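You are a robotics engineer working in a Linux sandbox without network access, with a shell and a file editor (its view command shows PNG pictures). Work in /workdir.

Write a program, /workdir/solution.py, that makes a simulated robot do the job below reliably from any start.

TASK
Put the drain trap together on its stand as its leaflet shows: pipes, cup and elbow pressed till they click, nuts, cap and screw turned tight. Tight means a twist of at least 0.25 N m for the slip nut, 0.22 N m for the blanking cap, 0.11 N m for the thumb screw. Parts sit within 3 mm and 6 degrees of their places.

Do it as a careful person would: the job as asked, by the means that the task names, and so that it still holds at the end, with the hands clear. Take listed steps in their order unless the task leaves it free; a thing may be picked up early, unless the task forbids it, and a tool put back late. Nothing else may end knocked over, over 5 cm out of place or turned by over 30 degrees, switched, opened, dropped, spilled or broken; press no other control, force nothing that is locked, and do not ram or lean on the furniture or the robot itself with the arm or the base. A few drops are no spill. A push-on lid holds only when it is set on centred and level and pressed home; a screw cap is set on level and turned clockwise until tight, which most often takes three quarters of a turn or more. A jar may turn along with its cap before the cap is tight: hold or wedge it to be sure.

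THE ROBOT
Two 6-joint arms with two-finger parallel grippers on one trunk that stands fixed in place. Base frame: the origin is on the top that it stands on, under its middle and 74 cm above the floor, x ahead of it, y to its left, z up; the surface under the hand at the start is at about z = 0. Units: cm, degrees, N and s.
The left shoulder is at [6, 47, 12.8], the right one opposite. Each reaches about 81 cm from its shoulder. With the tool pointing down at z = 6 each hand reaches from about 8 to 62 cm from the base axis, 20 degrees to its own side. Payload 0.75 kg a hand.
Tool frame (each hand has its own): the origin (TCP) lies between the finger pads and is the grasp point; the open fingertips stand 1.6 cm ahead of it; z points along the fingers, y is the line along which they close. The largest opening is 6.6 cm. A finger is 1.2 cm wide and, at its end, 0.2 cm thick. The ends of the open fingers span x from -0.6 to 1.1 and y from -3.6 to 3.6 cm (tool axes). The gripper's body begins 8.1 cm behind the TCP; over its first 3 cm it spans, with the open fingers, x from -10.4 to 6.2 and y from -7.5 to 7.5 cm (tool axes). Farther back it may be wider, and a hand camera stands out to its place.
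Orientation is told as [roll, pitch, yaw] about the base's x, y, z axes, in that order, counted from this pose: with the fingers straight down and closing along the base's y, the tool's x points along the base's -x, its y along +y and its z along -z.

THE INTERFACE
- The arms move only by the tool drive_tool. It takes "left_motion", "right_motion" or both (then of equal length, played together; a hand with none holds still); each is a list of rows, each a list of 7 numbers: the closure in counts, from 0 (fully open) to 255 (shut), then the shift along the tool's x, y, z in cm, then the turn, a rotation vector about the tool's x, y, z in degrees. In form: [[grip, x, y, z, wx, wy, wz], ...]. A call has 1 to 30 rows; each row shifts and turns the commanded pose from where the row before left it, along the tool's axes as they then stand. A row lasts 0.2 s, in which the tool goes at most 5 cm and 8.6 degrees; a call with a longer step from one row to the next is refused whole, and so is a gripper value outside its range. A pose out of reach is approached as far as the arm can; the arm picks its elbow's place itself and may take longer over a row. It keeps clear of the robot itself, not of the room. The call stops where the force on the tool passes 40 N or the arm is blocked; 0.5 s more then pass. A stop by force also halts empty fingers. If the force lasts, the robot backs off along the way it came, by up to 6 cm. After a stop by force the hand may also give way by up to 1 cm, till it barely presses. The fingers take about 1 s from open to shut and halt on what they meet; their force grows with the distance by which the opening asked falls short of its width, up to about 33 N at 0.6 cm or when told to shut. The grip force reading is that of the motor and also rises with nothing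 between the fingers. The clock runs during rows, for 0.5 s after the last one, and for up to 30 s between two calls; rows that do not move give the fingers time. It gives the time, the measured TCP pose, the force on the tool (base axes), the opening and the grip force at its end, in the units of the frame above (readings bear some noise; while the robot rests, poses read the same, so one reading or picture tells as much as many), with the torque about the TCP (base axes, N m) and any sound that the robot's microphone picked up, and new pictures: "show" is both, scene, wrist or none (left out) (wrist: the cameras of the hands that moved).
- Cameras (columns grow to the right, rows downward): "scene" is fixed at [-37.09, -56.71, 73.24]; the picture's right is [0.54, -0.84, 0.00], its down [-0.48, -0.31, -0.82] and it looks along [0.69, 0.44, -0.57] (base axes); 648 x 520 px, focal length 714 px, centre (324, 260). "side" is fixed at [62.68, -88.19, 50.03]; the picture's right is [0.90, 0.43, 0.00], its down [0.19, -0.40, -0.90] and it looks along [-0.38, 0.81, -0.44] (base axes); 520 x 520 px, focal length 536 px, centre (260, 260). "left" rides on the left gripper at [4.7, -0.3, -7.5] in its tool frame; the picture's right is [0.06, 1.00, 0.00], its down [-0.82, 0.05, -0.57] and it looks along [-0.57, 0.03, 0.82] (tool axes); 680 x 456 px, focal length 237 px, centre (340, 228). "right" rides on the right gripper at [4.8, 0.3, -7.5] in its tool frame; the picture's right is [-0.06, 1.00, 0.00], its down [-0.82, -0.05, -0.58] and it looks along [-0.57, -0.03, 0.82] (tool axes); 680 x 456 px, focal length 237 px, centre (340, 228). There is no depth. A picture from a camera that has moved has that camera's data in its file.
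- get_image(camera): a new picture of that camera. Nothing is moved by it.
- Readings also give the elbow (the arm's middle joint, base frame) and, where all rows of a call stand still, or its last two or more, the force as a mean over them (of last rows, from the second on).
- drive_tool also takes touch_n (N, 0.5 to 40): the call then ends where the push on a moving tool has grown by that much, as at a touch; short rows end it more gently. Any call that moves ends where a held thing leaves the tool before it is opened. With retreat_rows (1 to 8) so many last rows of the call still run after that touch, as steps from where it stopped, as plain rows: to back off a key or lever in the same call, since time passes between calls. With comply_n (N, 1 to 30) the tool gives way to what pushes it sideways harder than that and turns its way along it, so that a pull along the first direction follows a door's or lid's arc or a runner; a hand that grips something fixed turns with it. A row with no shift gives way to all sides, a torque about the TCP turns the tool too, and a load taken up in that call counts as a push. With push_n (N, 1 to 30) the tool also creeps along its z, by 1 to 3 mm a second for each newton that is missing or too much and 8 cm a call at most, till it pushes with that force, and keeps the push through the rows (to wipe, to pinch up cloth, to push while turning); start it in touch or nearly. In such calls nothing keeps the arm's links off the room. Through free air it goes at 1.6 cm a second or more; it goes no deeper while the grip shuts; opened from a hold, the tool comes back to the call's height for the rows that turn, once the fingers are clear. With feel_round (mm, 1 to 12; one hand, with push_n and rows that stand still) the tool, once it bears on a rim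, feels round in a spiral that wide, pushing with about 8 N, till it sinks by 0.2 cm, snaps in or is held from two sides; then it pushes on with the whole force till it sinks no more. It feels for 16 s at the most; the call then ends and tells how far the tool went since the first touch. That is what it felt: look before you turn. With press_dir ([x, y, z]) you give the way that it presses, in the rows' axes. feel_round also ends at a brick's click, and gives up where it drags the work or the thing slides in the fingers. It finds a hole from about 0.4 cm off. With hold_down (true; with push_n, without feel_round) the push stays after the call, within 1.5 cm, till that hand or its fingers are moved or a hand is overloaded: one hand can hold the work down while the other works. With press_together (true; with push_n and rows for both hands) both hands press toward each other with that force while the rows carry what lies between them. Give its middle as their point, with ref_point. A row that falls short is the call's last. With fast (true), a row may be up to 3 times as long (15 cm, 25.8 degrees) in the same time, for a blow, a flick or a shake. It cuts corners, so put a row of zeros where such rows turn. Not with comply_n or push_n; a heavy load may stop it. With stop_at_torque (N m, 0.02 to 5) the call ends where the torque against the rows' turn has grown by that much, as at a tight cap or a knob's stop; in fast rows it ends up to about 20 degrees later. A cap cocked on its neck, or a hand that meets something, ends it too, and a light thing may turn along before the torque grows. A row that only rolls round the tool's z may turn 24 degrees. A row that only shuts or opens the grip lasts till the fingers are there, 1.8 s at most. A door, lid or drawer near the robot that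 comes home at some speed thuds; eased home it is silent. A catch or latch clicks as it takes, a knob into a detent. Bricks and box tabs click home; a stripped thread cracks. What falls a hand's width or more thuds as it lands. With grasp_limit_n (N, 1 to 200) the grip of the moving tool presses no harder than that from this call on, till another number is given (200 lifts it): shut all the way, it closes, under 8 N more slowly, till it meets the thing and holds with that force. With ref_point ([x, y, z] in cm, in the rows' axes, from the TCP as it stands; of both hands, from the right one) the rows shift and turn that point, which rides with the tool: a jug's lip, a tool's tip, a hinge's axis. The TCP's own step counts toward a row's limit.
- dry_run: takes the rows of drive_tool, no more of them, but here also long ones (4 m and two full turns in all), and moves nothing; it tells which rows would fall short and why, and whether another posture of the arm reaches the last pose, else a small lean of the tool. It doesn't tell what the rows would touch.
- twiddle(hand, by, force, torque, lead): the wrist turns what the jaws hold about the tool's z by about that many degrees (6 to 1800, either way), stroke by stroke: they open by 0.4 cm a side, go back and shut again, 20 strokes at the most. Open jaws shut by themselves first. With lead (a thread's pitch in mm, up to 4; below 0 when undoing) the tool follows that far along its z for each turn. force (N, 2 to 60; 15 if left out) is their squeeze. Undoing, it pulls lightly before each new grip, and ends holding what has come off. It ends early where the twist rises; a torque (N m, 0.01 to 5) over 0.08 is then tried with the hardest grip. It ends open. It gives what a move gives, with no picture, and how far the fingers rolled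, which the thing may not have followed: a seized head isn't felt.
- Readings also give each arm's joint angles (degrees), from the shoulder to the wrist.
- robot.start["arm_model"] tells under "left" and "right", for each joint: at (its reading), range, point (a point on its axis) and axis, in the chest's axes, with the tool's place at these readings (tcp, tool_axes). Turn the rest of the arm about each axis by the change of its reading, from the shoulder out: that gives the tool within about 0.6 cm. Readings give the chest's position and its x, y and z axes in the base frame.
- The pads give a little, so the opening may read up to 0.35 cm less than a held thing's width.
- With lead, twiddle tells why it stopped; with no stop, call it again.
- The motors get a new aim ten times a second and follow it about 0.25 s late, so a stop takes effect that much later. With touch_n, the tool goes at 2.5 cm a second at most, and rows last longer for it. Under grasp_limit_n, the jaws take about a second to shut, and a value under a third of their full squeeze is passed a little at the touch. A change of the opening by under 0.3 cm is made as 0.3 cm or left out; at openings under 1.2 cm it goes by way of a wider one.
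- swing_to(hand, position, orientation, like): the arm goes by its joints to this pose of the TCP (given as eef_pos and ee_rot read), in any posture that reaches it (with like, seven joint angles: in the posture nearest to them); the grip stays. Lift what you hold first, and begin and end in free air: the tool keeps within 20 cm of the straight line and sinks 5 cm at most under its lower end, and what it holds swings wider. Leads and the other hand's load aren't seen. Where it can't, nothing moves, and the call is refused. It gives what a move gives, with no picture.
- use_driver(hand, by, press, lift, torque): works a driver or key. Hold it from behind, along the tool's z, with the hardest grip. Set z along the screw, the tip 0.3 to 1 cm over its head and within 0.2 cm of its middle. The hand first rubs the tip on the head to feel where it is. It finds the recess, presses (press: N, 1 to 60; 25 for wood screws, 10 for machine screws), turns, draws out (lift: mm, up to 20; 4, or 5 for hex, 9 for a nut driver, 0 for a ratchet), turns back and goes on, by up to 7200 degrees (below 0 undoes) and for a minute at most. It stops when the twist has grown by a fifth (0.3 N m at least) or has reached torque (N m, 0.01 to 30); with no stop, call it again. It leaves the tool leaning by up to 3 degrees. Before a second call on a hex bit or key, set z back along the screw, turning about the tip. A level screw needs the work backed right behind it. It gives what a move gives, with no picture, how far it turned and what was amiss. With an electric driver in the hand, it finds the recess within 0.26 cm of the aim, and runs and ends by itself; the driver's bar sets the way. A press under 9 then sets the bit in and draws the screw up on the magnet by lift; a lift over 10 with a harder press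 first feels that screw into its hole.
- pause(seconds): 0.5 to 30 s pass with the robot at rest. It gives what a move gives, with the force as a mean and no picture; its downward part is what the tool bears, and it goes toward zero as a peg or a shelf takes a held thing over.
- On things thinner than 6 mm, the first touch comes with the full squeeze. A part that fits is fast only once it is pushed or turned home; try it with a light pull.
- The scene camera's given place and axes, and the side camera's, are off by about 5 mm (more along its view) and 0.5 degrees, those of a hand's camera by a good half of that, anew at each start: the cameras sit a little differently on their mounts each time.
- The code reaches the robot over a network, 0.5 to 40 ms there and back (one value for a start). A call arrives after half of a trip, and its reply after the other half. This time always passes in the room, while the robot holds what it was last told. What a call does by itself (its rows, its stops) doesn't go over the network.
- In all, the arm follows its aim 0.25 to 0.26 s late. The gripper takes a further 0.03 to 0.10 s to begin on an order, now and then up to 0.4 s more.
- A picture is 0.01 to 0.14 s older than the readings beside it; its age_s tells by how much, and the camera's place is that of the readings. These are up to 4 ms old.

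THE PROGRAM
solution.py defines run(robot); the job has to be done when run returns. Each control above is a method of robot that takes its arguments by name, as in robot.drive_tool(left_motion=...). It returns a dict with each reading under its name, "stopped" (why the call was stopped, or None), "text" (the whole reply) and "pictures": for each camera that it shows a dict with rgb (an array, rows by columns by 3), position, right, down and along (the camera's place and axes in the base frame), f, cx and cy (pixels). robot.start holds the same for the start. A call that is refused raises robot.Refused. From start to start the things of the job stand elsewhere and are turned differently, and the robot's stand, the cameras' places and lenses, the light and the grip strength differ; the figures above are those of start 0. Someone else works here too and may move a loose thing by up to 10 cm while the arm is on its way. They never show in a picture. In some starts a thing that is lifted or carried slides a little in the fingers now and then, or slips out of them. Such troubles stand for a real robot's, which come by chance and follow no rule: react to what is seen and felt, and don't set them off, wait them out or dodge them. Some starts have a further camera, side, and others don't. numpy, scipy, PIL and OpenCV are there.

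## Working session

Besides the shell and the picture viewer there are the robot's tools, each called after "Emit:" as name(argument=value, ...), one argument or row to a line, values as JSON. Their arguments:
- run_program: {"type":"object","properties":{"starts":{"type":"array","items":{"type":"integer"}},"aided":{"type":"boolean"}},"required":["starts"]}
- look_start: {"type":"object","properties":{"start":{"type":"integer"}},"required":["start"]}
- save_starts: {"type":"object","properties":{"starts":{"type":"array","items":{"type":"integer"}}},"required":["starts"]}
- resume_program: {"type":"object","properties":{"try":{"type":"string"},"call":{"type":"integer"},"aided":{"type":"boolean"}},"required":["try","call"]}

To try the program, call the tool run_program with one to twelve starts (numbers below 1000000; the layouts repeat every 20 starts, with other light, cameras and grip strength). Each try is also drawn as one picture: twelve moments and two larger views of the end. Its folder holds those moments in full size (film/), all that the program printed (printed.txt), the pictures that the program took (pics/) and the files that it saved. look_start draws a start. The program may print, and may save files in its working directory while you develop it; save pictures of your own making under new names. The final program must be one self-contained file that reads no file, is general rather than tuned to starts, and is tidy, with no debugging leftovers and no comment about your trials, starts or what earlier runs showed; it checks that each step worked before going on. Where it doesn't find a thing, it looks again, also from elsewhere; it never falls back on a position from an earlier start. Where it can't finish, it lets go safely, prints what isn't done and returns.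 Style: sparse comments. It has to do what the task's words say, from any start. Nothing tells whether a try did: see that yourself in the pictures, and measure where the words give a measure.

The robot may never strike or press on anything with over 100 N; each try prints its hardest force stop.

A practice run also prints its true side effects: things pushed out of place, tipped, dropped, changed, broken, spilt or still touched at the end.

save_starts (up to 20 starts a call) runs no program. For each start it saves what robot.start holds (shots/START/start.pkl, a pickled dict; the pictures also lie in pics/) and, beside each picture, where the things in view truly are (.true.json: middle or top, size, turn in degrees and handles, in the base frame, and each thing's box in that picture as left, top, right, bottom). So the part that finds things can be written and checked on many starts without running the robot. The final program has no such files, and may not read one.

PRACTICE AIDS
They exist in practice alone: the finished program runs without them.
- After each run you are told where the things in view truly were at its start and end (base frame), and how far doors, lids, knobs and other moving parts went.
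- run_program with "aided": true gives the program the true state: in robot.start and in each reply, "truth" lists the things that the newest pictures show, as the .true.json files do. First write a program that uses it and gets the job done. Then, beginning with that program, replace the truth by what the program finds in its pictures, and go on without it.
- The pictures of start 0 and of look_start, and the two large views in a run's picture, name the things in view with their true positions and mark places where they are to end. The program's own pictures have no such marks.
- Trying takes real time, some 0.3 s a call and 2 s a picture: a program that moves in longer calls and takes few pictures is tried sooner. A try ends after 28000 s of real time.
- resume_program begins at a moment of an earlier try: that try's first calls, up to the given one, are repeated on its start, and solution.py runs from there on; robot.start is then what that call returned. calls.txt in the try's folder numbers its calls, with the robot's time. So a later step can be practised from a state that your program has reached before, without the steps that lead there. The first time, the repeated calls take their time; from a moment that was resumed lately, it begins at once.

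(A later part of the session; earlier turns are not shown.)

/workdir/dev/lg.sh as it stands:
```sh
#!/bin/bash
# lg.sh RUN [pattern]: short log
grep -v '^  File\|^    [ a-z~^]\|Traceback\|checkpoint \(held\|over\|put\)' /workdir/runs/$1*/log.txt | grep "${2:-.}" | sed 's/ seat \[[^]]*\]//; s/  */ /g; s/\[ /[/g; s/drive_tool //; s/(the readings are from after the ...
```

```bash
cd /workdir; cat src/l_fit.py src/m_job.py dev/harness.py dev/x10.py
```

```text
# ---------------------------------------------------------------- fitting parts

class Fitter(Handler):
    def at_stand(self, arm):
        self.park(self.other(arm))
        self.landmarks = STAND
        arm.loosen()

    def height(self, arm):
        return (arm.tool @ arm.held.in_hand)[2, 3] - arm.held.seat[2, 3]

    def aim_over(self, arm, seat):
        """Brings the held part just over its seat; gives the seat as it is seen from there."""
        part = arm.held
        self.at_stand(arm)
        self.travel(arm, arm.leaned(shifted(seat, (part.lift + 0.8) * EZ) @ inv(part.in_hand)))
        for height in (part.lift - 0.2, part.lift - 0.5, part.lift - 0.5):
            view, seen = self.check_hold(arm, 0.6), seat
            if part.host:
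                blockers = SCREENS + MOUTH_SOLIDS + self.part_solids([part.host]) + part.solids(arm.tool @ part.in_hand)
                fit = refine([view], edges_for(part.host.shapes, blockers), part.host.T, spread((0.1, 0.1, 0.03), 0.3), reach=3)
                seen = shifted(seat, (fit.T[:3, 3] - part.host.seat[:3, 3]) * [1, 1, 0]) if fit.score > 0.3 else seat
                note("host", fit, seen[:2, 3] - seat[:2, 3])
            foot = apply(part.in_hand, (0, 0, -part.half))
            off = norm((apply(arm.tool, foot) - seen[:3, 3])[:2])
            arm.settle(arm.leaned(shifted(seen, height * EZ) @ inv(part.in_hand), foot), 0.07, foot, (1, 1, 0.3))
            if off < 0.12 and height < part.lift - 0.3:
                break
        return seen

    def lower(self, arm, seat, goal):
        """Takes the held part straight down to a height over its seat; gives how far it stays short."""
        part, foot = arm.held, apply(arm.held.in_hand, (0, 0, -arm.held.half))
        for height in np.linspace(self.height(arm), goal, int(abs(self.height(arm) - goal) / 0.7) + 2)[1:]:
            reply = arm.glide(arm.leaned(shifted(seat, height * EZ) @ inv(part.in_hand), foot), 0.5, rest=2, touching=height < part.lift - 0.9)
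            note("down", height, (arm.tool @ part.in_hand)[:3, 3] - seat[:3, 3], arm.force)
            if reply["stopped"] or self.height(arm) > height + 0.55:
                break
        return self.height(arm) - goal

    def press(self, arm, force, feel=0):
        """Pushes straight down, feeling round for the way in if asked to; tells whether something clicked."""
        heard, options = len(self.sounds), {"feel_round": feel} if feel else {}
        arm.send([[arm.grip] + [0] * 6] * 12, push_n=force, press_dir=(-arm.tool[2, :3]).tolist(), **options)
        note("pressed", force, feel, self.height(arm) if arm.held else arm.tool[2, 3], arm.force)
        return "snap" in self.sounds[heard:]

    def set_in(self, arm, seat):
        """Takes the held part from over its seat down into it; tells whether it got there."""
        part, heard = arm.held, len(self.sounds)
        goal = part.start - 0.1
        if part.sink:
            goal = part.start + 0.05 - part.half - apply(inv(part.in_hand), hand_balls(0)[0])[:, 2].min()
        short = self.lower(arm, seat, goal)
        if part.kind == "push":
            for force, feel in ((16, 3), (30, 0), (30, 3), (30, 0)):
                if "snap" not in self.sounds[heard:] and (feel or self.height(arm) < 1.2):
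                    self.press(arm, force, feel)
            part.clicked = "snap" in self.sounds[heard:]
            arm.loosen()
        elif short > 0.4 and part.kind != "ring":
            self.press(arm, 8, 3)
        self.check_hold(arm)
        T = arm.tool @ part.in_hand
        off, tilt = norm(apply(T, (0, 0, -part.half))[:2] - seat[:2, 3]), angle(T[:3, 2], EZ)
        note("set", self.height(arm) - goal, off, tilt / DEG)
        return part.clicked or (self.height(arm) - goal < part.leeway and off < 0.4 and tilt < 12 * DEG)

    def put(self, part):
        """Fetches a part, sets it in its place, lets go and looks at how it sits."""
        arm, seat = self.fetch(part)
        note("held", part)
        for _ in range(3):
            if self.set_in(arm, self.aim_over(arm, seat)):
                break
            arm.relax()
            arm.glide(arm.leaned(shifted(arm.tool, max(part.lift - self.height(arm), 1) * EZ)), 0.7, rest=1)
        else:
            raise Trouble("the %s does not go in" % part.name)
        note("down", part)
        arm.relax()
        if part.slender:
            part.placed = True
            self.stroke(arm, part, min(LIMITS[5, 1] - arm.q[5], math.pi) / DEG - 5)
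        arm.held = None
        part.T = shifted(seat, min(part.start, 1) * EZ)
        self.let_go(arm, 0.95 if part.sink else 1.2, part.lift - part.start + 2)
        self.review(arm, part)
        note("put", part)

    def review(self, arm, part):
        """Looks at a part that has just been let go, and raises Trouble unless it is on its place."""
        fit, part.placed = self.watch(arm, part, spread((0.15, 0.15, 0.6), 3)), False
        scene = STAND + SCREENS + self.part_solids([part])
        if part.name == "pipe seal":
            shoulder = shifted(part.seat, (part.start - 1.4) * EZ)
            hooked = [shoulder @ pose(R=turns(2, a) @ turns(1, tilt * DEG)) for a in np.arange(8) * math.pi / 4 for tilt in (8, 22)]
            fits = [refine([fit.view], edges_for(part.shapes, scene), T, spread(0.2, 5)) for T in hooked + [part.seat]]
            merits = [evidence(part, other, fit.view, scene) for other in fits]
            part.T, part.placed = fits[int(np.argmax(merits))].T, max(merits) > 2
            note("seal", max(merits), merits[-1])
        else:
            off = fit.T[:3, 3] - part.seat[:3, 3]
            good = norm(off[:2]) < 0.45 and off[2] < min(part.start, 1) + part.leeway and angle(fit.T[:3, 2], EZ) < (25 if part.torque else 9) * DEG
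            part.T, part.placed = fit.T, part.clicked or (good and fit.score > 0.15)
            note("sits", off, angle(fit.T[:3, 2], EZ) / DEG, evidence(part, fit, fit.view, scene))
        if not part.placed:
            part.T = part.T if fit.score > 0.3 and part.name != "pipe seal" else None
            raise Trouble("the %s does not sit in its place" % part.name)

    def from_above(self, part, G, opening, sweeping):
        """The arm and the spin of the grip G along a fitted part's axis, and how far that grip can turn on."""
        G, best = np.array([pose(R=turns(2, -k * 15 * DEG)) @ G for k in range(24)]), (np.inf,)
        solids = self.obstacles(but=[part])
        for arm in self.arms:
            tools = [np.array([arm.leaned(T @ g) for g in G]) for T in (part.T, pose(part.seat[:3, 3], part.T[:3, :3]))]
            cost = np.maximum(*[rate(self, arm, T, np.full(len(G), opening), solids) for T in tools]) + 20 * angle(tools[1][0, :3, 2], -part.T[:3, 2])
            roll = arm.inverse(tools[0])[:, 5]
            for first, n in itertools.product(range(24), range(3, 18) if sweeping else (0,)):
                span = (first + np.arange(n + 1)) % 24
                value = cost[span].max() + 2.0 / max(n, 1)
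                if roll[span[-1]] >= roll[first] and value < best[0]:
                    best = value, arm, G[first], n * 15
        if not np.isfinite(best[0]):
            raise Trouble("no hand reaches the %s from above" % part.name)
        return best[1:]

    def press_home(self, part):
        """Presses on a fitted part with the fingertips."""
        height, gap, closing = part.top
        part.T = part.seat.copy()
        arm, G, _ = self.from_above(part, pose((0, 0, height - part.half + 2.0), DOWN) @ pose((-0.33, 0, 0)), gap + 0.3, False)
        self.at_stand(arm)
        arm.opening, arm.grip = gap, counts(gap)
        self.travel(arm, arm.leaned(shifted(part.T @ G, 3.5 * EZ)))
        for back in (1.6, 0):
            self.look(arm)
            arm.settle(arm.leaned(shifted(part.T @ G, back * EZ)), 0.08, (0, 0, 1.5), (1, 1, 0.3))
        if closing:
            arm.fingers(0, 10)
        part.clicked = self.press(arm, 30) or part.clicked
        arm.relax()
        self.let_go(arm, 0.8 * closing, 4)
        arm.loosen()
        off = self.watch(arm, part, spread((0.1, 0.1, 0.5), 2)).T[:3, 3] - part.seat[:3, 3]
        if off[2] > 0.3 and not part.clicked:
            raise Trouble("the %s does not click home" % part.name)

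    def stroke(self, arm, part, sweep):
        """Turns the held part on by up to sweep degrees; tells whether it has come tight."""
        arm.glide(shifted(arm.tool, -0.15 * EZ), touching=True)
        start, below = arm.q[5], self.height(arm)
        reply = arm.roll(max(sweep, 6), 12 if below > 0.45 else 6, stop_at_torque=0.07 + 0.3 * part.torque)
        note("stroke", (arm.q[5] - start) / DEG, self.height(arm), arm.force, arm.twist)
        twists = []
        while reply["stopped"] and len(twists) < 14 and arm.room(arm.joints) > -3 * DEG:
            arm.roll(*[1.5 if max(twists, default=0) < 0.8 * part.torque else 0.7] * 2)
            twists.append(arm.twist)
            if len(twists) > 1 and sum(twists[-2:]) / 2 > 1.25 * part.torque + 0.06:
                break
        note("snug", np.array(twists))
        arm.relax()
        return len(twists) > 1 and sum(twists[-2:]) / 2 > 1.25 * part.torque + 0.06

    def tighten(self, part):
        F, width, depth = part.holds[0]
        part.T, opening = pose(part.T[:3, 3]), min(width + 1.3, OPEN)
        arm, G, sweep = self.from_above(part, F @ pose((0, 0, depth), DOWN), opening, True)
        self.at_stand(arm)
        self.grab(arm, part, G, width, opening)
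        for _ in range(int(2400 / sweep) + 3):
            start = arm.q[5]
            tight = self.stroke(arm, part, sweep)
            part.T, arm.held = pose((arm.tool @ part.in_hand)[:3, 3]), None
            arm.fingers(min(arm.gap + 1.1, OPEN))
            if tight:
                break
            arm.roll((start - arm.aim[5]) / DEG, 20)
            arm.loosen()
            fit = self.watch(arm, part, spread(0.15, 1.5))
            part.T = pose(fit.T[:3, 3]) if fit.score > 0.2 else part.T
            note("turning", part)
            arm.settle(arm.leaned(part.T @ G), 0.15, tries=3)
            arm.relax()
            arm.fingers(0)
            if abs(arm.gap - width) > 0.6:
                raise Trouble("the fingers missed the " + part.name)
            arm.hold(part, inv(arm.tool) @ part.T)
        self.let_go(arm, 0, part.lift + 1)
        arm.loosen()
        part.T = self.watch(arm, part, spread((0.15, 0.15, 0.3), 2)).T
        note("tight", part)
        if not tight or part.T[2, 3] - part.seat[2, 3] > 0.4:
            raise Trouble("the %s does not come down tight" % part.name)


# ---------------------------------------------------------------- the job

class Job(Fitter):
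    def steps(self):
        """The leaflet's order. Both nuts go on before either is turned, as they take the seals down."""
        washer, long_pipe, short_pipe, cap, seal, other_seal, nut, other_nut, cup, elbow, gasket, flange, screw, dome = self.parts
        return [(self.place, washer), (self.click, long_pipe), (self.click, short_pipe), (self.screw_on, cap), (self.place, seal),
                (self.place, other_seal), (self.place, nut), (self.place, other_nut), (self.screw_on, nut), (self.screw_on, other_nut),
                (self.click, cup), (self.click, elbow), (self.place, gasket), (self.place, flange), (self.screw_on, screw), (self.place, dome)]

    def place(self, part):
        if not part.placed:
            if all(arm.held is not part for arm in self.arms):
                if part.T is None:
                    self.survey()
                self.choose_twin(part)
                if part.T is None:
                    raise Trouble("the %s is not to be found" % part.name)
            self.put(part)

    def choose_twin(self, part):
        """Of two like parts, the inlet gets the one that lies on its side."""
        for twin in self.parts:
            if twin.name == part.name and twin is not part and not twin.placed and twin.T is not None:
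                if part.T is None or (twin.T[1, 3] - part.T[1, 3]) * (part.seat[1, 3] - twin.seat[1, 3]) > 0:
                    part.T, twin.T = twin.T, part.T

    def click(self, part):
        self.place(part)
        if not part.clicked:
            self.press_home(part)
        part.T, part.done = pose(part.seat[:3, 3], turns(2, math.atan2(part.T[1, 0], part.T[0, 0]))), True

    def screw_on(self, part):
        self.place(part)
        if not part.done:
            self.tighten(part)
        part.T, part.done = part.seat.copy(), True

    def mend(self, part):
        """A pop tells that a push fit has come loose; the top one of that stack is pressed again."""
        if "pop" in self.sounds:
            for mouth in (INLET, OUTLET):
                stack = [other for other in self.parts if other.clicked and other.done and norm((other.seat[:3, 3] - mouth)[:2]) < 1]
                if stack and norm((part.seat[:3, 3] - mouth)[:2]) < 8:
                    self.press_home(stack[-1])
        self.sounds.clear()

    def attempt(self, step, part):
        for count in range(8):
            try:
                if count:
                    self.recover(part, count)
                step(part)
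                return self.mend(part)
            except (Trouble, self.robot.Refused) as trouble:
                print("%s: %s" % (part.name, trouble))
                note("TROUBLE", str(trouble), part)
        raise Trouble("the %s could not be fitted" % part.name)

    def recover(self, part, count):
        for arm in sorted(self.arms, key=lambda arm: bool(arm.held)):
            self.withdraw(arm)
        holder = next((arm for arm in self.arms if arm.held), None)
        if holder and count % 2 == 0:
            self.lay_down(Grips(self, part), holder)
        elif not holder and not part.placed and count % 3 == 0:
            part.T = None

    def stand_clear(self):
        for arm in self.arms:
            try:
                self.withdraw(arm)
                if arm.held:
                    self.lay_down(Grips(self, arm.held), arm)
                self.park(arm)
            except (Trouble, self.robot.Refused) as trouble:
                print("While standing clear: %s" % trouble)


def run(robot):
    job = Job(robot)
    try:
        job.find_stand()
        for step, part in job.steps():
            job.attempt(step, part)
    except Trouble as trouble:
        print("Stopped: %s. Not done: %s." % (trouble, ", ".join(part.name for part in job.parts if not part.finished())))
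    job.stand_clear()


# ================= development harness
import pickle,json,glob,time,traceback
np.set_printoptions(precision=2,suppress=True,linewidth=200)
class Spy:
    def __init__(s,robot,n=0):
        s.r,s.n,s.start,s.Refused,s.t,s.truth=robot,n,robot.start,robot.Refused,0,None
    def __getattr__(s,name):
        def call(**k):
            s.n+=1
            try: r=getattr(s.r,name)(**k)
            except s.Refused as e: LOG.write('   #%d %s REFUSED %s\n'%(s.n,name,str(e)[:300]));raise
            s.t=r.get('t',s.t)
            if r.get('truth'): s.truth=r['truth']
            o={a:b for a,b in k.items() if 'motion' not in a and a not in('hand','seconds','stop_at_torque','press_dir','show','grasp_limit_n','position','orientation','like')}
            extra=[l for l in r.get('text','').split('\n') if not l.startswith(('left_','right_','t:','chest')) and 'joints allow a turn' not in l and not l.startswith('stops so far')]
            if name!='get_image' and (extra or o): LOG.write('   #%d t%.0f %s %s: %s\n'%(s.n,s.t,name,o or '',' | '.join(extra).replace('; the commanded pose is now the measured one','')[:500]));LOG.flush()
            return r
        return call
LOG=open('log.txt','w');VIEWS=open('views.pkl','wb');JOB=[None]
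def note(*words):
    out=[];rec={}
    if isinstance(words[-1],Part):
        tell(JOB[0],words[-1],' '.join('%.0f'%w if isinstance(w,float) else str(w) for w in words[:-1]))
        if words[0]=='held': checkpoint(JOB[0],'%s%d'%(words[0],JOB[0].parts.index(words[-1])))
        return
    for w in words:
        if isinstance(w,View): rec['view']=w;out.append('sure %.2f'%getattr(w,'sure',0))
        elif isinstance(w,Fit): rec['fit']=w;out.append('score %.2f n%d'%(w.score,w.count))
        elif isinstance(w,dict) and 'text' in w: out.append('F %s %s'%(w['left_finger_force'],w['right_finger_force']))
        elif isinstance(w,np.ndarray) and w.shape==(6,) and words[0]!='snug': out.append('%s %s'%(w[:3].round(2),(w[3:]/DEG).round(1)))
        elif isinstance(w,(float,np.floating)): out.append('%.2f'%w)
        else: out.append(str(w))
    job=JOB[0];LOG.write('#%d '%job.robot.n+' '.join(out)+'\n');LOG.flush()
    if 'view' in rec:
        v=rec['view'];pickle.dump(dict(n=job.robot.n,words=[w for w in words if isinstance(w,str)],png=cv2.imencode('.jpg',v.rgb,[1,95,cv2.IMWRITE_JPEG_SAMPLING_FACTOR,cv2.IMWRITE_JPEG_SAMPLING_FACTOR_444])[1],arm=v.arm.name,wood=v.arm.wood,T=v.T,free=np.packbits(v.free),f=v.f,c=v.c,sure=getattr(v,'sure',0),
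            fit=rec['fit'].T if 'fit' in rec else None,score=rec['fit'].score if 'fit' in rec else 0,tools={a.name:(a.tool,a.gap) for a in job.arms},parts=[(p.T,p.done,p.placed,p.in_hand) for p in job.parts]),VIEWS);VIEWS.flush()
def checkpoint(job,tag):
    keep=lambda d:{k:v for k,v in d.items() if k not in('robot','held','sounds')}
    st={k:v for k,v in job.robot.start.items() if k!='truth'}
    if not os.path.exists('start.pkl'): pickle.dump(st,open('start.pkl','wb'))
    pickle.dump(dict(n=job.robot.n,arms=[keep(a.__dict__) for a in job.arms],held=[job.parts.index(a.held) if a.held else None for a in job.arms],
        parts=[{k:v for k,v in p.__dict__.items() if k in STATE} for p in job.parts],base=job.fixed[-1][1]@inv(job.fixed[-1][0].at)),open('ck_%s.pkl'%tag,'wb'))
    LOG.write('== checkpoint %s at call %d, t %.0f, cpu %.0f\n'%(tag,job.robot.n,job.robot.t,time.process_time()));LOG.flush()
STATE=('T','in_hand','done','placed','clicked')
def begin(robot,make,resume=None):
    spy=Spy(robot)
    if resume:
        run_,tag=resume;ck=pickle.load(open('/workdir/runs/%s/ck_%s.pkl'%(run_,tag),'rb'));spy.start=pickle.load(open('/workdir/runs/%s/start.pkl'%run_,'rb'))
    job=JOB[0]=make(spy)
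    if resume:
        spy.n=ck['n']
        for a,d,h in zip(job.arms,ck['arms'],ck['held']): a.__dict__.update({'adrift':True,**d});a.held=None if h is None else job.parts[h]
        for p,d in zip(job.parts,ck['parts']): p.__dict__.update({k:v for k,v in d.items() if k!='seat' or d['done']})
        feet=[rod(a.shoulder*[1,1,0],a.shoulder*[1,1,.2],11) for a in job.arms]
        job.fixed=job.fixed+place([rod((0,0,0),(0,0,12),7),rod((0,0,6),(-22,0,60),4)]+feet,ck['base'])
    return job
def truth_of(s):
    out=[]
    for f in glob.glob(f'/workdir/shots/{s%20}/pics/*.true.json'):
        j=json.load(open(f))
        for t in (j if isinstance(j,list) else j['things']):
            if not any(o['name']==t['name'] and o['centre']==t['centre'] for o in out): out.append(t)
    by={t['name']:np.array(t['centre']) for t in out}
    c=(by['waste gasket']-[-3.5,20,0] if 'waste gasket' in by else by['trap stand'])*[1,1,0]
    return [dict(t,centre=np.array(t['centre'])-c) for t in out],c
START=int(os.getcwd().split('start')[-1].split('_')[0]) if 'start' in os.getcwd() else int(os.environ.get('START',7))
def tell(job,part,tag=''):
    c=truth_of(START)[1]
    held=next((a for a in job.arms if a.held is part),None);T=held.tool@part.in_hand if held else part.T
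    ts=[dict(t,centre=t['centre']-c) for t in job.robot.truth or [] if t['name']==part.name]
    if tag.startswith('found') and not any(p.placed for p in job.parts): ts=ts or [t for t in truth_of(START)[0] if t['name']==part.name]+ts
    if tag.startswith('found'): ts=[t for t in truth_of(START)[0] if t['name']==part.name]
    if T is None: return note('TRUE',tag,part.name,'unknown',*[t['centre'] for t in ts],'')
    if not ts: return note('TRUE',tag,part.name,'believed',T[:3,3],'')
    t=min(ts,key=lambda t:norm(t['centre']-T[:3,3]))
    note('TRUE',tag,part.name,t['centre'],'tilt',t['tilt'],'yaw',t['yaw'],'believed',T[:3,3],'tilt %.0f'%(angle(T[:3,2],EZ)/DEG))
MOVES=open('moves.pkl','wb');_follow=Arm.follow
def _logged(self,path,rest=0,**o):
    e=dict(arm=self.name,n=self.robot.n,q0=self.q.copy(),aim0=self.aim.copy(),slack=self.slack.copy(),path=np.asarray(path)-self.state[:6],rest=rest,o=o,adrift=self.adrift,t0=self.robot.t)
    r=_follow(self,path,rest,**o);e.update(q1=self.q.copy(),aim1=self.aim.copy(),t1=self.robot.t,stopped=r['stopped'],force=self.force,torque=r[self.name+'_torque']);pickle.dump(e,MOVES);MOVES.flush();return r
Arm.follow=_logged
def guarded(f):
    def run(robot):
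        try: f(robot)
        except Exception: t=traceback.format_exc();LOG.write(t[-900:]);LOG.flush();print(t.strip().split('\n')[-1])
    return run

@guarded
def run(robot):
    job=begin(robot,Job,RESUME)
    try:
        if not RESUME: job.find_stand()
        for k,(step,part) in enumerate(job.steps()):
            if RESUME and (part.finished() or step==job.place and part.placed): continue
            job.attempt(step,part);checkpoint(job,'step%d'%k)
    except Trouble as t: print('STOPPED',t);note('STOPPED',str(t))
    job.stand_clear();checkpoint(job,'end')
    if job.robot.truth: job.robot.get_image(camera='scene');[tell(job,p,'END') for p in job.parts]
```

```bash
cd /workdir; for s in 0 1 4 5 6 7; do echo "=== $s"; ls -la --time-style=full-iso runs/033_start$s/{start.pkl,log.txt} | awk '{print $7}'; dev/lg.sh 033_start$s 'checkpoint step\|checkpoint end\|TROUBLE\|STOPPED' 150 | sed 's/== checkpoint //' ; done
```

```text
=== 0
13:10:26.374237209
12:02:54.787035240
step0 at call 101, t 184, cpu 36
step1 at call 152, t 276, cpu 40
#244 TRUE TROUBLE the short pipe does not go in short pipe [-0.4 -6.2 14.3] tilt 6 yaw -6.00 believed [-0.34 -6.52 13.43] tilt 4
#357 TRUE TROUBLE the short pipe does not go in short pipe [0.6 -7.9 17.9] tilt 7 yaw -130.00 believed [0.57 -7.77 17.89] tilt 8
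step2 at call 437, t 856, cpu 56
step3 at call 611, t 1089, cpu 59
#644 TRUE TROUBLE the pipe seal does not sit in its place pipe seal unknown [-0.5 0.7 11.2] [-3.5 -28. 2.1] 
#772 TRUE TROUBLE the pipe seal does not sit in its place pipe seal unknown [-0.5 0.7 11.2] [4.6 2.2 2.2] 
#863 TRUE TROUBLE the pipe seal is not to be found pipe seal unknown [-0.5 0.7 11.2] [4.6 2.2 2.2] 
#961 TRUE TROUBLE the pipe seal is not to be found pipe seal unknown [-0.5 0.7 11.2] [4.6 2.2 2.2] 
#1051 TRUE TROUBLE the pipe seal is not to be found pipe seal unknown [-0.5 0.7 11.2] [4.6 2.2 2.2] 
#1140 TRUE TROUBLE the pipe seal is not to be found pipe seal unknown [-0.5 0.7 11.2] [4.6 2.2 2.2] 
#1237 TRUE TROUBLE the pipe seal is not to be found pipe seal unknown [-0.5 0.7 11.2] [4.6 2.2 2.2] 
#1324 TRUE TROUBLE the pipe seal is not to be found pipe seal unknown [-0.5 0.7 11.2] [4.6 2.2 2.2] 
#1324 STOPPED the pipe seal could not be fitted
end at call 1329, t 2384, cpu 238
=== 1
12:47:48.874195237
12:03:14.101053793
step0 at call 99, t 176, cpu 34
step1 at call 153, t 259, cpu 38
step2 at call 278, t 486, cpu 43
#344 TRUE TROUBLE the blanking cap does not go in blanking cap [0. 9.6 10.8] tilt 1 yaw 30.00 believed [0.06 9. 11.02] tilt 1
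#405 TRUE TROUBLE the blanking cap does not go in blanking cap [-0.8 9.4 10.4] tilt 0 yaw 92.00 believed [-0.67 8.78 10.67] tilt 0
#480 TRUE TROUBLE the blanking cap does not go in blanking cap [0.5 8.8 12.1] tilt 37 yaw 153.00 believed [0.13 8.08 12.27] tilt 1
#544 TRUE TROUBLE the blanking cap does not go in blanking cap [-0.1 8.8 11.6] tilt 15 yaw 135.00 believed [-0.42 7.8 11.78] tilt 0
#548 TRUE TROUBLE there is no free spot for the blanking cap blanking cap [-0.2 8.8 15.5] tilt 14 yaw 135.00 believed [-0.43 7.76 15.68] tilt 0
#590 TRUE TROUBLE the blanking cap does not sit in its place blanking cap unknown [5. 10.1 2.6] 
#737 TRUE TROUBLE the blanking cap does not lie as it did blanking cap unknown [5. 10.1 2.6] 
#843 TRUE TROUBLE the blanking cap does not lie as it did blanking cap unknown [5. 10.1 2.6] 
#843 STOPPED the blanking cap could not be fitted
end at call 848, t 1513, cpu 144
=== 4
12:40:58.090182536
12:02:58.186404373
step0 at call 106, t 182, cpu 40
step1 at call 157, t 267, cpu 44
step2 at call 187, t 311, cpu 47
step3 at call 344, t 507, cpu 50
step4 at call 390, t 567, cpu 51
step5 at call 430, t 612, cpu 52
step6 at call 464, t 665, cpu 54
step7 at call 497, t 715, cpu 55
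step8 at call 558, t 825, cpu 56
step9 at call 624, t 931, cpu 57
step10 at call 657, t 996, cpu 58
#671 TRUE TROUBLE the outlet elbow has slipped out of the fingers outlet elbow unknown [22.2 -26.9 1.8] 
step11 at call 788, t 1230, cpu 74
#801 TRUE TROUBLE there is no free spot for the waste gasket waste gasket [-3.5 20. 6.4] tilt 1 yaw -89.00 believed [-4.03 20.15 6.58] tilt 37
#804 TRUE TROUBLE there is no free spot for the waste gasket waste gasket [-3.5 19.9 6.4] tilt 1 yaw -89.00 believed [-3.98 20.09 6.64] tilt 37
#807 TRUE TROUBLE there is no free spot for the waste gasket waste gasket [-3.5 19.9 6.4] tilt 1 yaw -89.00 believed [-4. 20.1 6.62] tilt 37
#810 TRUE TROUBLE there is no free spot for the waste gasket waste gasket [-3.5 19.9 6.4] tilt 1 yaw -90.00 believed [-4.01 20.09 6.64] tilt 37
#813 TRUE TROUBLE there is no free spot for the waste gasket waste gasket [-3.5 19.9 6.5] tilt 1 yaw -90.00 believed [-4.02 20.08 6.66] tilt 37
#816 TRUE TROUBLE there is no free spot for the waste gasket waste gasket [-3.5 19.9 6.5] tilt 1 yaw -90.00 believed [-4.02 20.07 6.68] tilt 37
#819 TRUE TROUBLE there is no free spot for the waste gasket waste gasket [-3.5 19.9 6.5] tilt 1 yaw -90.00 believed [-4.02 20.05 6.7 ] tilt 37
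#822 TRUE TROUBLE there is no free spot for the waste gasket waste gasket [-3.5 19.8 6.5] tilt 1 yaw -90.00 believed [-4.01 20.04 6.71] tilt 37
#822 STOPPED the waste gasket could not be fitted
end at call 825, t 1267, cpu 75
=== 5
12:53:30.106205787
12:03:19.679226628
step0 at call 115, t 203, cpu 35
step1 at call 165, t 291, cpu 38
step2 at call 213, t 370, cpu 42
step3 at call 389, t 604, cpu 45
step4 at call 416, t 644, cpu 46
step5 at call 448, t 686, cpu 46
step6 at call 482, t 745, cpu 48
#488 TRUE TROUBLE the slip nut does not lie as it did slip nut unknown [0.1 0.9 11.8] [12.4 -22. 1.9] 
step7 at call 587, t 918, cpu 66
step8 at call 650, t 1028, cpu 67
step9 at call 775, t 1194, cpu 68
step10 at call 823, t 1283, cpu 70
step11 at call 882, t 1384, cpu 73
step12 at call 917, t 1439, cpu 74
#926 TRUE TROUBLE the hand is held off the waste flange waste flange [18.9 -4.4 1.4] tilt 26 yaw 178.00 believed [18.86 -4.46 1.37] tilt 24
step13 at call 962, t 1517, cpu 76
#1075 TRUE TROUBLE no hand reaches the thumb screw from above thumb screw [0. 2.1 21. ] tilt 43 yaw 69.00 believed [0.41 1.23 20.1 ] tilt 0
#1079 TRUE TROUBLE no hand reaches the thumb screw from above thumb screw [0. 2.1 21. ] tilt 43 yaw 69.00 believed [0.41 1.23 20.1 ] tilt 0
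#1083 TRUE TROUBLE no hand reaches the thumb screw from above thumb screw [0. 2.1 21. ] tilt 43 yaw 69.00 believed [0.41 1.23 20.1 ] tilt 0
#1087 TRUE TROUBLE no hand reaches the thumb screw from above thumb screw [0. 2.1 21. ] tilt 43 yaw 69.00 believed [0.41 1.23 20.1 ] tilt 0
#1091 TRUE TROUBLE no hand reaches the thumb screw from above thumb screw [0. 2.1 21. ] tilt 43 yaw 69.00 believed [0.41 1.23 20.1 ] tilt 0
#1095 TRUE TROUBLE no hand reaches the thumb screw from above thumb screw [0. 2.1 21. ] tilt 43 yaw 69.00 believed [0.41 1.23 20.1 ] tilt 0
#1099 TRUE TROUBLE no hand reaches the thumb screw from above thumb screw [0. 2.1 21. ] tilt 43 yaw 69.00 believed [0.41 1.23 20.1 ] tilt 0
#1103 TRUE TROUBLE no hand reaches the thumb screw from above thumb screw [0. 2.1 21. ] tilt 43 yaw 69.00 believed [0.41 1.23 20.1 ] tilt 0
#1103 STOPPED the thumb screw could not be fitted
end at call 1109, t 1739, cpu 81
=== 6
13:00:00.746217865
12:04:04.604502469
step0 at call 111, t 219, cpu 49
#117 TRUE TROUBLE the long pipe does not lie as it did long pipe unknown [11.2 7.3 2.5] 
#299 TRUE TROUBLE the long pipe does not go in long pipe [-0.1 -0.4 14.3] tilt 40 yaw 111.00 believed [-0.08 2.03 12. ] tilt 11
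#313 TRUE TROUBLE the long pipe does not lie as it did long pipe [10.4 -22.2 2.5] tilt 90 yaw -126.00 believed [9.53 -21.83 2.54] tilt 93
step1 at call 429, t 887, cpu 135
step2 at call 478, t 956, cpu 137
step3 at call 632, t 1175, cpu 140
step4 at call 663, t 1209, cpu 141
step5 at call 694, t 1246, cpu 142
step6 at call 741, t 1314, cpu 143
step7 at call 792, t 1377, cpu 145
step8 at call 853, t 1481, cpu 146
step9 at call 921, t 1597, cpu 147
step10 at call 989, t 1709, cpu 149
step11 at call 1042, t 1800, cpu 152
#1043 TRUE TROUBLE no free way for the left arm waste gasket [-3.5 20.1 2. ] tilt 0 yaw -90.00 believed [-3.43 19.97 2.15] tilt 1
#1075 TRUE TROUBLE no hand reaches the waste cup from above waste gasket [0.3 1. 20.2] tilt 2 yaw 57.00 believed [0.08 1.04 20.27] tilt 2
#1079 TRUE TROUBLE no hand reaches the waste cup from above waste gasket [0.3 1. 20.2] tilt 2 yaw 57.00 believed [0.08 1.04 20.27] tilt 2
#1083 TRUE TROUBLE no hand reaches the waste cup from above waste gasket [0.3 1. 20.2] tilt 2 yaw 57.00 believed [0.08 1.04 20.27] tilt 2
#1087 TRUE TROUBLE no hand reaches the waste cup from above waste gasket [0.3 1. 20.2] tilt 2 yaw 57.00 believed [0.08 1.04 20.27] tilt 2
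#1091 TRUE TROUBLE no hand reaches the waste cup from above waste gasket [0.3 1. 20.2] tilt 2 yaw 57.00 believed [0.08 1.04 20.27] tilt 2
#1095 TRUE TROUBLE no hand reaches the waste cup from above waste gasket [0.3 1. 20.2] tilt 2 yaw 57.00 believed [0.08 1.04 20.27] tilt 2
#1099 TRUE TROUBLE no hand reaches the waste cup from above waste gasket [0.3 1. 20.2] tilt 2 yaw 57.00 believed [0.08 1.04 20.27] tilt 2
#1099 STOPPED the waste gasket could not be fitted
end at call 1104, t 1879, cpu 154
=== 7
12:55:49.206210088
12:02:26.876634940
step0 at call 96, t 173, cpu 30
#186 TRUE TROUBLE the long pipe does not sit in its place long pipe [-0.2 0.9 13.3] tilt 9 yaw -60.00 believed [-0.24 0.65 13.22] tilt 9
step1 at call 222, t 433, cpu 37
step2 at call 276, t 518, cpu 41
step3 at call 437, t 732, cpu 44
step4 at call 465, t 765, cpu 45
step5 at call 492, t 801, cpu 46
step6 at call 525, t 864, cpu 47
step7 at call 559, t 917, cpu 48
step8 at call 628, t 1037, cpu 49
step9 at call 696, t 1139, cpu 50
step10 at call 744, t 1215, cpu 52
#750 TRUE TROUBLE the outlet elbow does not lie as it did outlet elbow [21.5 -28.8 1.7] tilt 90 yaw -81.00 believed [21.31 -28.29 1.89] tilt 90
#819 TRUE TROUBLE the right arm was stopped on its way: stopped in row 10 (right hand): the held thing left the tool; the commanded pose is now the me
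step11 at call 840, t 1387, cpu 57
step12 at call 872, t 1429, cpu 58
step13 at call 904, t 1474, cpu 59
#907 TRUE TROUBLE the thumb screw does not lie as it did thumb screw [20.7 -5.1 0.9] tilt 90 yaw 35.00 believed [19.96 -3.99 0.8 ] tilt 91
#991 TRUE TROUBLE the fingers missed the thumb screw thumb screw [-15.2 22.3 -73.1] tilt 90 yaw 129.00 believed [0.84 0.8 20.31] tilt 0
#1008 TRUE TROUBLE the fingers missed the thumb screw thumb screw [-15.2 22.3 -73.1] tilt 90 yaw 129.00 believed [0.65 1.69 20.21] tilt 0
#1019 TRUE TROUBLE the fingers missed the thumb screw thumb screw [-15.2 22.3 -73.1] tilt 90 yaw 129.00 believed [0.61 1.68 20.09] tilt 0
#1034 TRUE TROUBLE the fingers missed the thumb screw thumb screw [-15.2 22.3 -73.1] tilt 90 yaw 129.00 believed [0.88 1.29 20. ] tilt 0
#1039 TRUE TROUBLE no hand reaches the thumb screw from above thumb screw [-15.2 22.3 -73.1] tilt 90 yaw 129.00 believed [0.88 1.29 20. ] tilt 0
#1043 TRUE TROUBLE no hand reaches the thumb screw from above thumb screw [-15.2 22.3 -73.1] tilt 90 yaw 129.00 believed [0.88 1.29 20. ] tilt 0
#1047 TRUE TROUBLE no hand reaches the thumb screw from above thumb screw [-15.2 22.3 -73.1] tilt 90 yaw 129.00 believed [0.88 1.29 20. ] tilt 0
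#1047 STOPPED the thumb screw could not be fitted
end at call 1053, t 1686, cpu 64
```

```bash
cd /workdir; dev/lg.sh 033_start0 . 200 | awk '/checkpoint step0/{p=1} p{print} /#250 /{exit}' | head -120
```

```text
== checkpoint step0 at call 101, t 184, cpu 36
#107 watch left long pipe sure 0.58 score 0.51 n224 [0.03 0.11 0.06] [-0.2 0.2 0.3]
#107 confirm 27.00 27.11
#111 watch left long pipe sure 0.71 score 0.47 n263 [0.04 -0. -0.06] [-0.2 0.1 -0.1]
#111 confirm 23.72 23.85
#114 grab 0.08 2.98 3.20 F 32.6 0.0
#116 hold left long pipe sure 0.59 score 0.41 n228 [-0.12 -0.04 0.27] [0.1 -2.3 0.6] wide 0.41
#116 options inf 3.03 inf
#119 hold left long pipe sure 0.59 score 0.46 n228 [-0.03 0.02 0.04] [-0. -0.5 0.1] wide 0.48
#122 watch right long pipe sure 0.80 score 0.58 n165 [-0.08 0.11 -0.25] [-2.4 1.2 2.2]
#124 watch right long pipe sure 0.85 score 0.57 n194 [-0.06 0.05 -0.05] [-0.3 -0.2 0.1]
#126 grab 0.09 2.98 3.20 F 33.3 33.1
#129 hold right long pipe sure 0.86 score 0.51 n185 [-0.24 -0.02 -0.15] [-0.1 0.5 0.1] wide 0.51
#131 options 0.25 4.39 3.74
#131 TRUE held long pipe [-4.9 12.8 11.7] tilt 42 yaw 49.00 believed [-5.05 13.1 11.72] tilt 40
#133 hold right long pipe sure 0.56 score 0.44 n185 [0. 0. -0.01] [0.3 0. -0. ] wide 0.47
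#138 hold right long pipe sure 0.57 score 0.44 n186 [-0.01 0. 0. ] [0. -0. -0.] wide 0.50
#143 down 1.84 [0.07 -0.05 1.89] [2.55 4.64 3.81]
#144 down 1.20 [0.01 0.01 0.99] [2.14 4.54 3.65]
#145 down 0.55 [-0.04 -0.04 0.25] [2.54 4.91 3.36]
#146 down -0.10 [-0.04 0.05 -0.08] [-0.46 0.11 5.27]
 #147 t272 {'push_n': 16, 'feel_round': 3}: the right tool went since the first touch: [-0.15, 0.01, -0.14] | heard: snap | stopped in row 12 (right hand): it sank and bears again, or is held from two
#147 pressed 16 3 -0.28 [-0.99 -1.92 12.57]
#148 hold right long pipe sure 0.54 score 0.56 n152 [0.17 0.03 -0.16] [-0.6 2. 0.1] wide 0.55
#148 set -0.03 0.32 2.70
#148 TRUE down long pipe [0. 1. 13.] tilt 0 yaw 90.00 believed [0.13 1.08 12.92] tilt 3
#152 watch right long pipe sure 0.58 score 0.55 n178 [0.07 0.01 -0.33] [-0.8 -2.7 -0. ]
#152 sits [0.07 0.01 -0.33] 2.87 9.21
#152 TRUE put long pipe [0. 1. 13.] tilt 0 yaw 90.00 believed [0.07 1.08 12.72] tilt 3
== checkpoint step1 at call 152, t 276, cpu 40
#158 watch right short pipe sure 0.76 score 0.45 n182 [0.01 -0.03 -0.01] [-0.3 0.3 0.6]
#158 confirm 20.35 19.65
#160 watch right short pipe sure 0.75 score 0.51 n218 [-0.01 -0. 0.05] [0.2 -0.3 -0.1]
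#160 confirm 22.74 22.55
#162 grab 0.07 2.98 3.20 F 0.0 32.7
#164 hold right short pipe sure 0.76 score 0.63 n182 [-0.06 0.01 -0.06] [0. -0.6 -0.3] wide 0.63
#164 options inf 4.40 inf
#166 hold right short pipe sure 0.64 score 0.67 n183 [-0.01 0.01 0.03] [-0. 0.1 -0.3] wide 0.67
#170 watch left short pipe sure 0.57 score 0.51 n225 [-0.15 0.15 0.17] [0.4 2.1 -6.4]
#172 watch left short pipe sure 0.61 score 0.46 n197 [-0.15 0.03 -0.01] [0.9 0.9 -2.8]
#177 grab 0.12 2.98 3.20 F 33.1 33.1
#180 hold left short pipe sure 0.56 score 0.48 n155 [-0.58 0.02 0.09] [1.4 -10. 1. ] wide 0.48
#181 options 2.78 6.29 inf
#181 TRUE held short pipe [11. 0.2 9.9] tilt 73 yaw -79.00 believed [11.08 -0.06 9.66] tilt 73
#184 hold left short pipe sure 0.52 score 0.55 n170 [-0.07 -0.02 0.08] [-0.1 -0.7 -0.1] wide 0.55
#188 hold left short pipe sure 0.53 score 0.54 n170 [-0.05 -0.03 -0.05] [0.4 -1.5 0.4] wide 0.56
#193 down 1.91 [-0.07 -0.06 2.38] [2.02 -3.21 3.02]
#194 down 1.24 [-0.01 -0.12 1.92] [0.25 -0.76 2.23]
 #195 t360 {'push_n': 16, 'feel_round': 3}: the left tool went since the first touch: [-0.04, 0.37, -0.47]
#195 pressed 16 3 0.83 [-0.08 0.27 10.52]
 #196 t364 {'push_n': 30}: 
#196 pressed 30 0 0.16 [-0.28 -0.35 22.56]
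 #197 t371 {'push_n': 30, 'feel_round': 3}: the left tool went since the first touch: [-0.1, 0.62, -1.44] | heard: pop | stopped in row 12 (left hand): the force on the tool passed its limit at 40 N 
#197 pressed 30 3 -1.32 [-1.25 1.82 17.14]
 #198 t374 {'push_n': 30}: 
#198 pressed 30 0 -0.78 [0.6 -0.7 22.11]
#199 hold left short pipe sure 0.40 score 0.32 n122 [-0.16 0.01 -0.51] [-0.4 8.6 -0.2] wide 0.29
#199 set -0.35 0.62 12.15
#204 hold left short pipe sure 0.35 score 0.16 n164 [0.35 -0.02 0.13] [0. -4.4 -0.1] wide 0.46
#204 slid [1.03 -0.05 0.13] [-1. -7.1 -2.1]
#209 hold left short pipe sure 0.31 score 0.46 n241 [0.08 -0.01 -0.06] [0.1 0.4 0.1] wide 0.47
#214 hold left short pipe sure 0.31 score 0.47 n241 [0. 0. 0.01] [-0.1 0.1 -0.1] wide 0.55
#217 down 1.93 [0.01 -0.07 2.1 ] [-0.12 0.31 1.93]
#218 down 1.25 [0.02 -0.06 1.57] [0.58 -1.39 4.64]
#219 down 0.58 [0.09 -0.27 1.71] [4.04 -9.12 13.6 ]
 #220 t413 {'push_n': 16, 'feel_round': 3}: the left tool went since the first touch: [-0.38, 0.03, 0.08]
#220 pressed 16 3 1.80 [0.63 -2.52 10.62]
 #221 t430 {'push_n': 30, 'feel_round': 3}: the left tool went since the first touch: [0.1, 0.03, -0.05]
#221 pressed 30 3 1.75 [0.16 -0.94 10.69]
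#222 hold left short pipe sure 0.35 score 0.45 n241 [0. -0.01 -0.01] [0.2 -0.1 0.1] wide 0.49
#222 set 1.89 0.49 1.54
#227 hold left short pipe sure 0.32 score 0.47 n241 [-0. 0. 0.01] [0. 0. 0.] wide 0.48
#232 hold left short pipe sure 0.31 score 0.47 n241 [-0.01 0.01 0.01] [-0.1 -0. -0.1] wide 0.50
#236 hold left short pipe sure 0.30 score 0.45 n242 [0.01 -0.01 -0.01] [0.1 0. 0.1] wide 0.47
#237 down 1.88 [-0.11 0.1 2.09] [1.41 -3.54 2.59]
#238 down 1.22 [0.01 0.13 1.64] [1.62 -4.57 5.72]
#239 down 0.56 [0.13 0.03 1.75] [-1.68 4.44 5.39]
 #240 t465 {'push_n': 16, 'feel_round': 3}: the left tool went since the first touch: [-0.43, 0.28, 0.0]
#240 pressed 16 3 1.76 [0.94 -1.65 10.6 ]
 #241 t482 {'push_n': 30, 'feel_round': 3}: the left tool went since the first touch: [-0.2, 0.06, -0.54]
#241 pressed 30 3 1.22 [0.95 -1.96 11.31]
#242 hold left short pipe sure 0.34 score 0.44 n229 [-0.02 -0.01 0.01] [0.2 -0.3 0.1] wide 0.48
#242 set 1.35 0.49 2.04
#244 TRUE TROUBLE the short pipe does not go in short pipe [-0.4 -6.2 14.3] tilt 6 yaw -6.00 believed [-0.34 -6.52 13.43] tilt 4
#248 options inf 6.28 3.63
#252 hold left short pipe sure 0.50 score 0.28 n236 [-0.08 0.1 -0.22] [-0.1 -3. -0.4] wide 0.35
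#256 watch left short pipe sure 0.48 score 0.48 n216 [0.03 0.48 -0.02] [-1.5 1.1 0.3]
#261 watch right short pipe sure 0.67 score 0.53 n185 [0.28 -0.03 0.04] [1. -1. 0.2]
#261 confirm 23.29 22.77
#263 watch right short pipe sure 0.70 score 0.54 n217 [0.03 0.02 -0.03] [0.3 -0.2 -0. ]
#263 confirm 23.79 23.71
#268 grab 0.11 3.00 3.20 F 0.0 33.6
#270 hold right short pipe sure 0.62 score 0.59 n184 [-0.15 0.03 0.01] [0. -0.7 -0.6] wide 0.59
#270 options inf 4.30 inf
#273 hold right short pipe sure 0.76 score 0.68 n184 [0.01 0.01 -0.01] [0. -0.2 -0.3] wide 0.68
#277 watch left short pipe sure 0.60 score 0.51 n217 [-0.03 -0.1 -0.05] [-0. 0.4 -0.1]
#279 watch left short pipe sure 0.59 score 0.47 n188 [0.06 -0.08 -0.3 ] [-0.5 0.1 -0.1]
#281 grab 0.07 2.98 3.20 F 33.4 32.7
#284 hold left short pipe sure 0.58 score 0.56 n180 [-0.04 -0. -0.2 ] [0.2 -0.5 0.1] wide 0.56
#285 options 2.18 6.28 3.63
#285 TRUE held short pipe [9. 10.1 10.1] tilt 18 yaw 178.00 believed [9.13 10.08 9.82] tilt 18
#287 hold left short pipe sure 0.28 score 0.58 n181 [-0.04 -0.01 -0.02] [0. -0.6 0. ] wide 0.58
#292 hold left short pipe sure 0.29 score 0.58 n174 [-0.02 -0. 0.01] [0.1 -0.2 0. ] wide 0.59
#297 hold left short pipe sure 0.28 score 0.59 n181 [0.01 0.01 -0. ] [-0.1 0.1 -0.1] wide 0.59
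#302 down 1.26 [0.01 -0.05 1.36] [7.71 -13.9 3.4 ]
#303 down 0.58 [0.02 -0.05 1.35] [4.24 -4.79 4.15]
 #304 t590 {'push_n': 16, 'feel_round': 3}: the left tool went since the first touch: [-0.08, 0.04, -1.47] | stopped in row 12 (left hand): it sank and bears again, or is held from two sides
#304 pressed 16 3 -0.14 [2.41 -1.74 9.43]
 #305 t593 {'push_n': 30}: 
#305 pressed 30 0 0.08 [1.01 -0.34 23.81]
 #306 t610 {'push_n': 30, 'feel_round': 3}: the left tool went since the first touch: [0.01, 0.17, 0.26]
#306 pressed 30 3 0.38 [-0.87 -1.03 11.99]
 #307 t613 {'push_n': 30}: 
#307 pressed 30 0 0.68 [4.64 -11.94 27.61]
#308 hold left short pipe sure 0.31 score 0.52 n164 [0.02 0.02 -0.02] [-0.3 -4. -0.2] wide 0.52
#308 set 0.93 0.13 6.20
#313 hold left short pipe sure 0.30 score 0.50 n164 [-0.01 -0. -0. ] [0.2 1.6 0.2] wide 0.50
#318 hold left short pipe sure 0.28 score 0.50 n165 [-0.01 -0.01 -0.01] [0.2 -0.2 0.1] wide 0.50
#323 hold left short pipe sure 0.28 score 0.51 n165 [0.01 0.01 0. ] [-0.1 0.2 -0.1] wide 0.51
#327 down 1.84 [0.05 0.03 2.01] [7.4 -15.29 2.13]
```

```bash
cd /workdir; cat dev/sv.py; python3 dev/sv.py 033_start0 184,188,199,204,209,287
```

```text
"""sv.py RUN sel [scale] [crop]: show logged views. sel = comma list of call numbers or a word"""
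import sys;sys.path.insert(0,'/workdir/dev')
from dv import *
G=load('a','b','c','d','e','f')
def recs(run):
    f=open(sorted(glob.glob(f'/workdir/runs/{run}*/views.pkl'),key=len)[0],'rb');out=[]
    while True:
        try: out.append(pickle.load(f))
        except Exception: return out
def vw(e):
    rgb=cv2.imdecode(e['png'],1)
    v=G['View'](dict(rgb=rgb,f=e['f'],cx=e['c'][0]+.5,cy=e['c'][1]+.5),e['T']);v.free=np.unpackbits(e['free'])[:rgb.shape[0]*rgb.shape[1]].reshape(rgb.shape[:2]).copy();v.e=e;v.sure=e['sure'];return v
if __name__=='__main__':
    run,sel=sys.argv[1:3];scale=float(sys.argv[3]) if len(sys.argv)>3 else .7;half=int(sys.argv[4]) if len(sys.argv)>4 else 0
    over=len(sys.argv)<=5
    R=recs(run);R=[e for e in R if (str(e['n']) in sel.split(',') or any(s in ' '.join(e['words']) for s in sel.split(',') if not s.isdigit()))]
    parts=G['make_parts']();ims=[]
    for e in R:
        v=vw(e);sets=[];p=next((p for p in parts if p.name in e['words']),None)
        blk=G['SCREENS']
        sets=[v.edges(G['LANDMARKS'],blk,9.)[0]] if over else []
        crop=None
        if p is not None and e['fit'] is not None:
            if over: sets.append(v.edges(p.solids(e['fit']),(),6.)[0])
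            if half: u=v.project(e['fit'][:3,3])[0];crop=(u[0]-half,u[1]-half,u[0]+half,u[1]+half)
        elif half: u=v.project(G['INLET']+[0,0,3])[0];crop=(u[0]-half,u[1]-half,u[0]+half,u[1]+half)
        ims.append(draw(v,sets,scale,crop))
    cols=max(1,int(1500//ims[0].shape[1]))
    sheet(ims,'/workdir/v/s.png',cols,['%d %s %.2f %.2f'%(e['n'],' '.join(e['words'])[:22],e['sure'],e['score']) for e in R])
```

View /workdir/v/s.png

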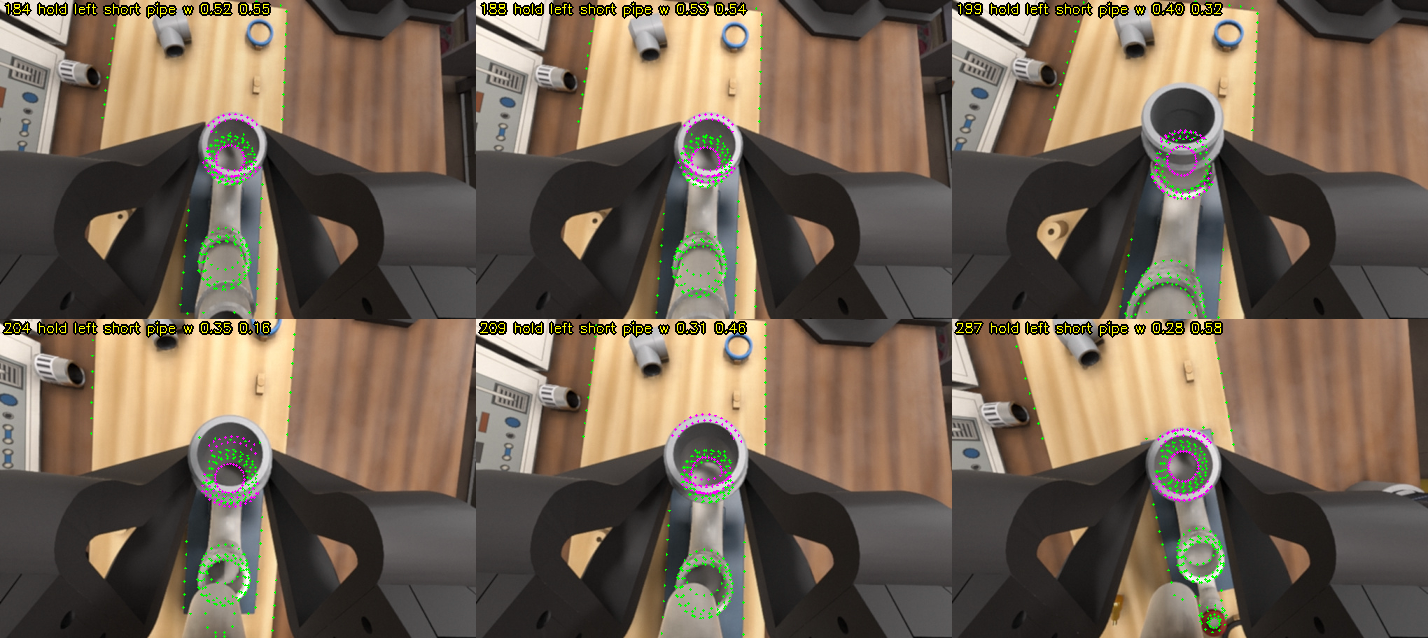

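```bash
cd /workdir; for d in runs/032_*; do echo $d $(stat -c %y $d/log.txt | cut -c12-19) $(stat -c %w $d/log.txt | cut -c12-19) $(grep -o 'at call [0-9]*, t [0-9]*, cpu [0-9]*' $d/log.txt | tail -1); done; for d in runs/033_*; do echo $d $(stat -c %y $d/log.txt | cut -c12-19) $(stat -c %w $d/log.txt | cut -c12-19) $(grep -c . $d/calls.txt) $(grep -c get_image $d/calls.txt); done; ls runs/033_start4 | head -40; du -sh runs; df -h /workdir | tail -1
```

```text
runs/032_start0 11:16:53 11:14:31 at call 53, t 88, cpu 3
runs/032_start1 11:16:12 11:14:02 at call 53, t 82, cpu 3
runs/032_start10 11:16:55 11:14:34 at call 54, t 87, cpu 3
runs/032_start11 11:16:41 11:14:30 at call 53, t 79, cpu 3
runs/032_start2 11:16:22 11:14:02 at call 53, t 89, cpu 3
runs/032_start3 11:16:23 11:14:01 at call 53, t 84, cpu 3
runs/032_start4 11:16:56 11:14:33 at call 53, t 89, cpu 3
runs/032_start5 11:17:41 11:15:09 at call 53, t 89, cpu 3
runs/032_start6 11:17:30 11:15:06 at call 54, t 87, cpu 3
runs/032_start7 11:16:24 11:14:01 at call 53, t 90, cpu 3
runs/032_start8 11:17:39 11:15:07 at call 53, t 89, cpu 3
runs/032_start9 11:17:28 11:15:07 at call 53, t 83, cpu 3
runs/033_start0 13:10:26 11:58:14 1330 438
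runs/033_start1 12:47:48 11:58:56 849 245
runs/033_start4 12:40:58 11:58:15 826 186
runs/033_start5 12:53:30 11:58:57 1110 235
runs/033_start6 13:00:00 11:58:15 1104 264
runs/033_start7 12:55:49 11:58:14 1054 209
calls.txt
ck_end.pkl
ck_held0.pkl
ck_held1.pkl
ck_held2.pkl
ck_held3.pkl
ck_held4.pkl
ck_held5.pkl
ck_held6.pkl
ck_held7.pkl
ck_held8.pkl
ck_held9.pkl
ck_step0.pkl
ck_step1.pkl
ck_step10.pkl
ck_step11.pkl
ck_step2.pkl
ck_step3.pkl
ck_step4.pkl
ck_step5.pkl
ck_step6.pkl
ck_step7.pkl
ck_step8.pkl
ck_step9.pkl
film
film.png
log.txt
moves.pkl
pics
printed.txt
solution.py
start.pkl
views.pkl
2.2G	runs
/dev/vda        252G  4.0G   78G   5% /
```

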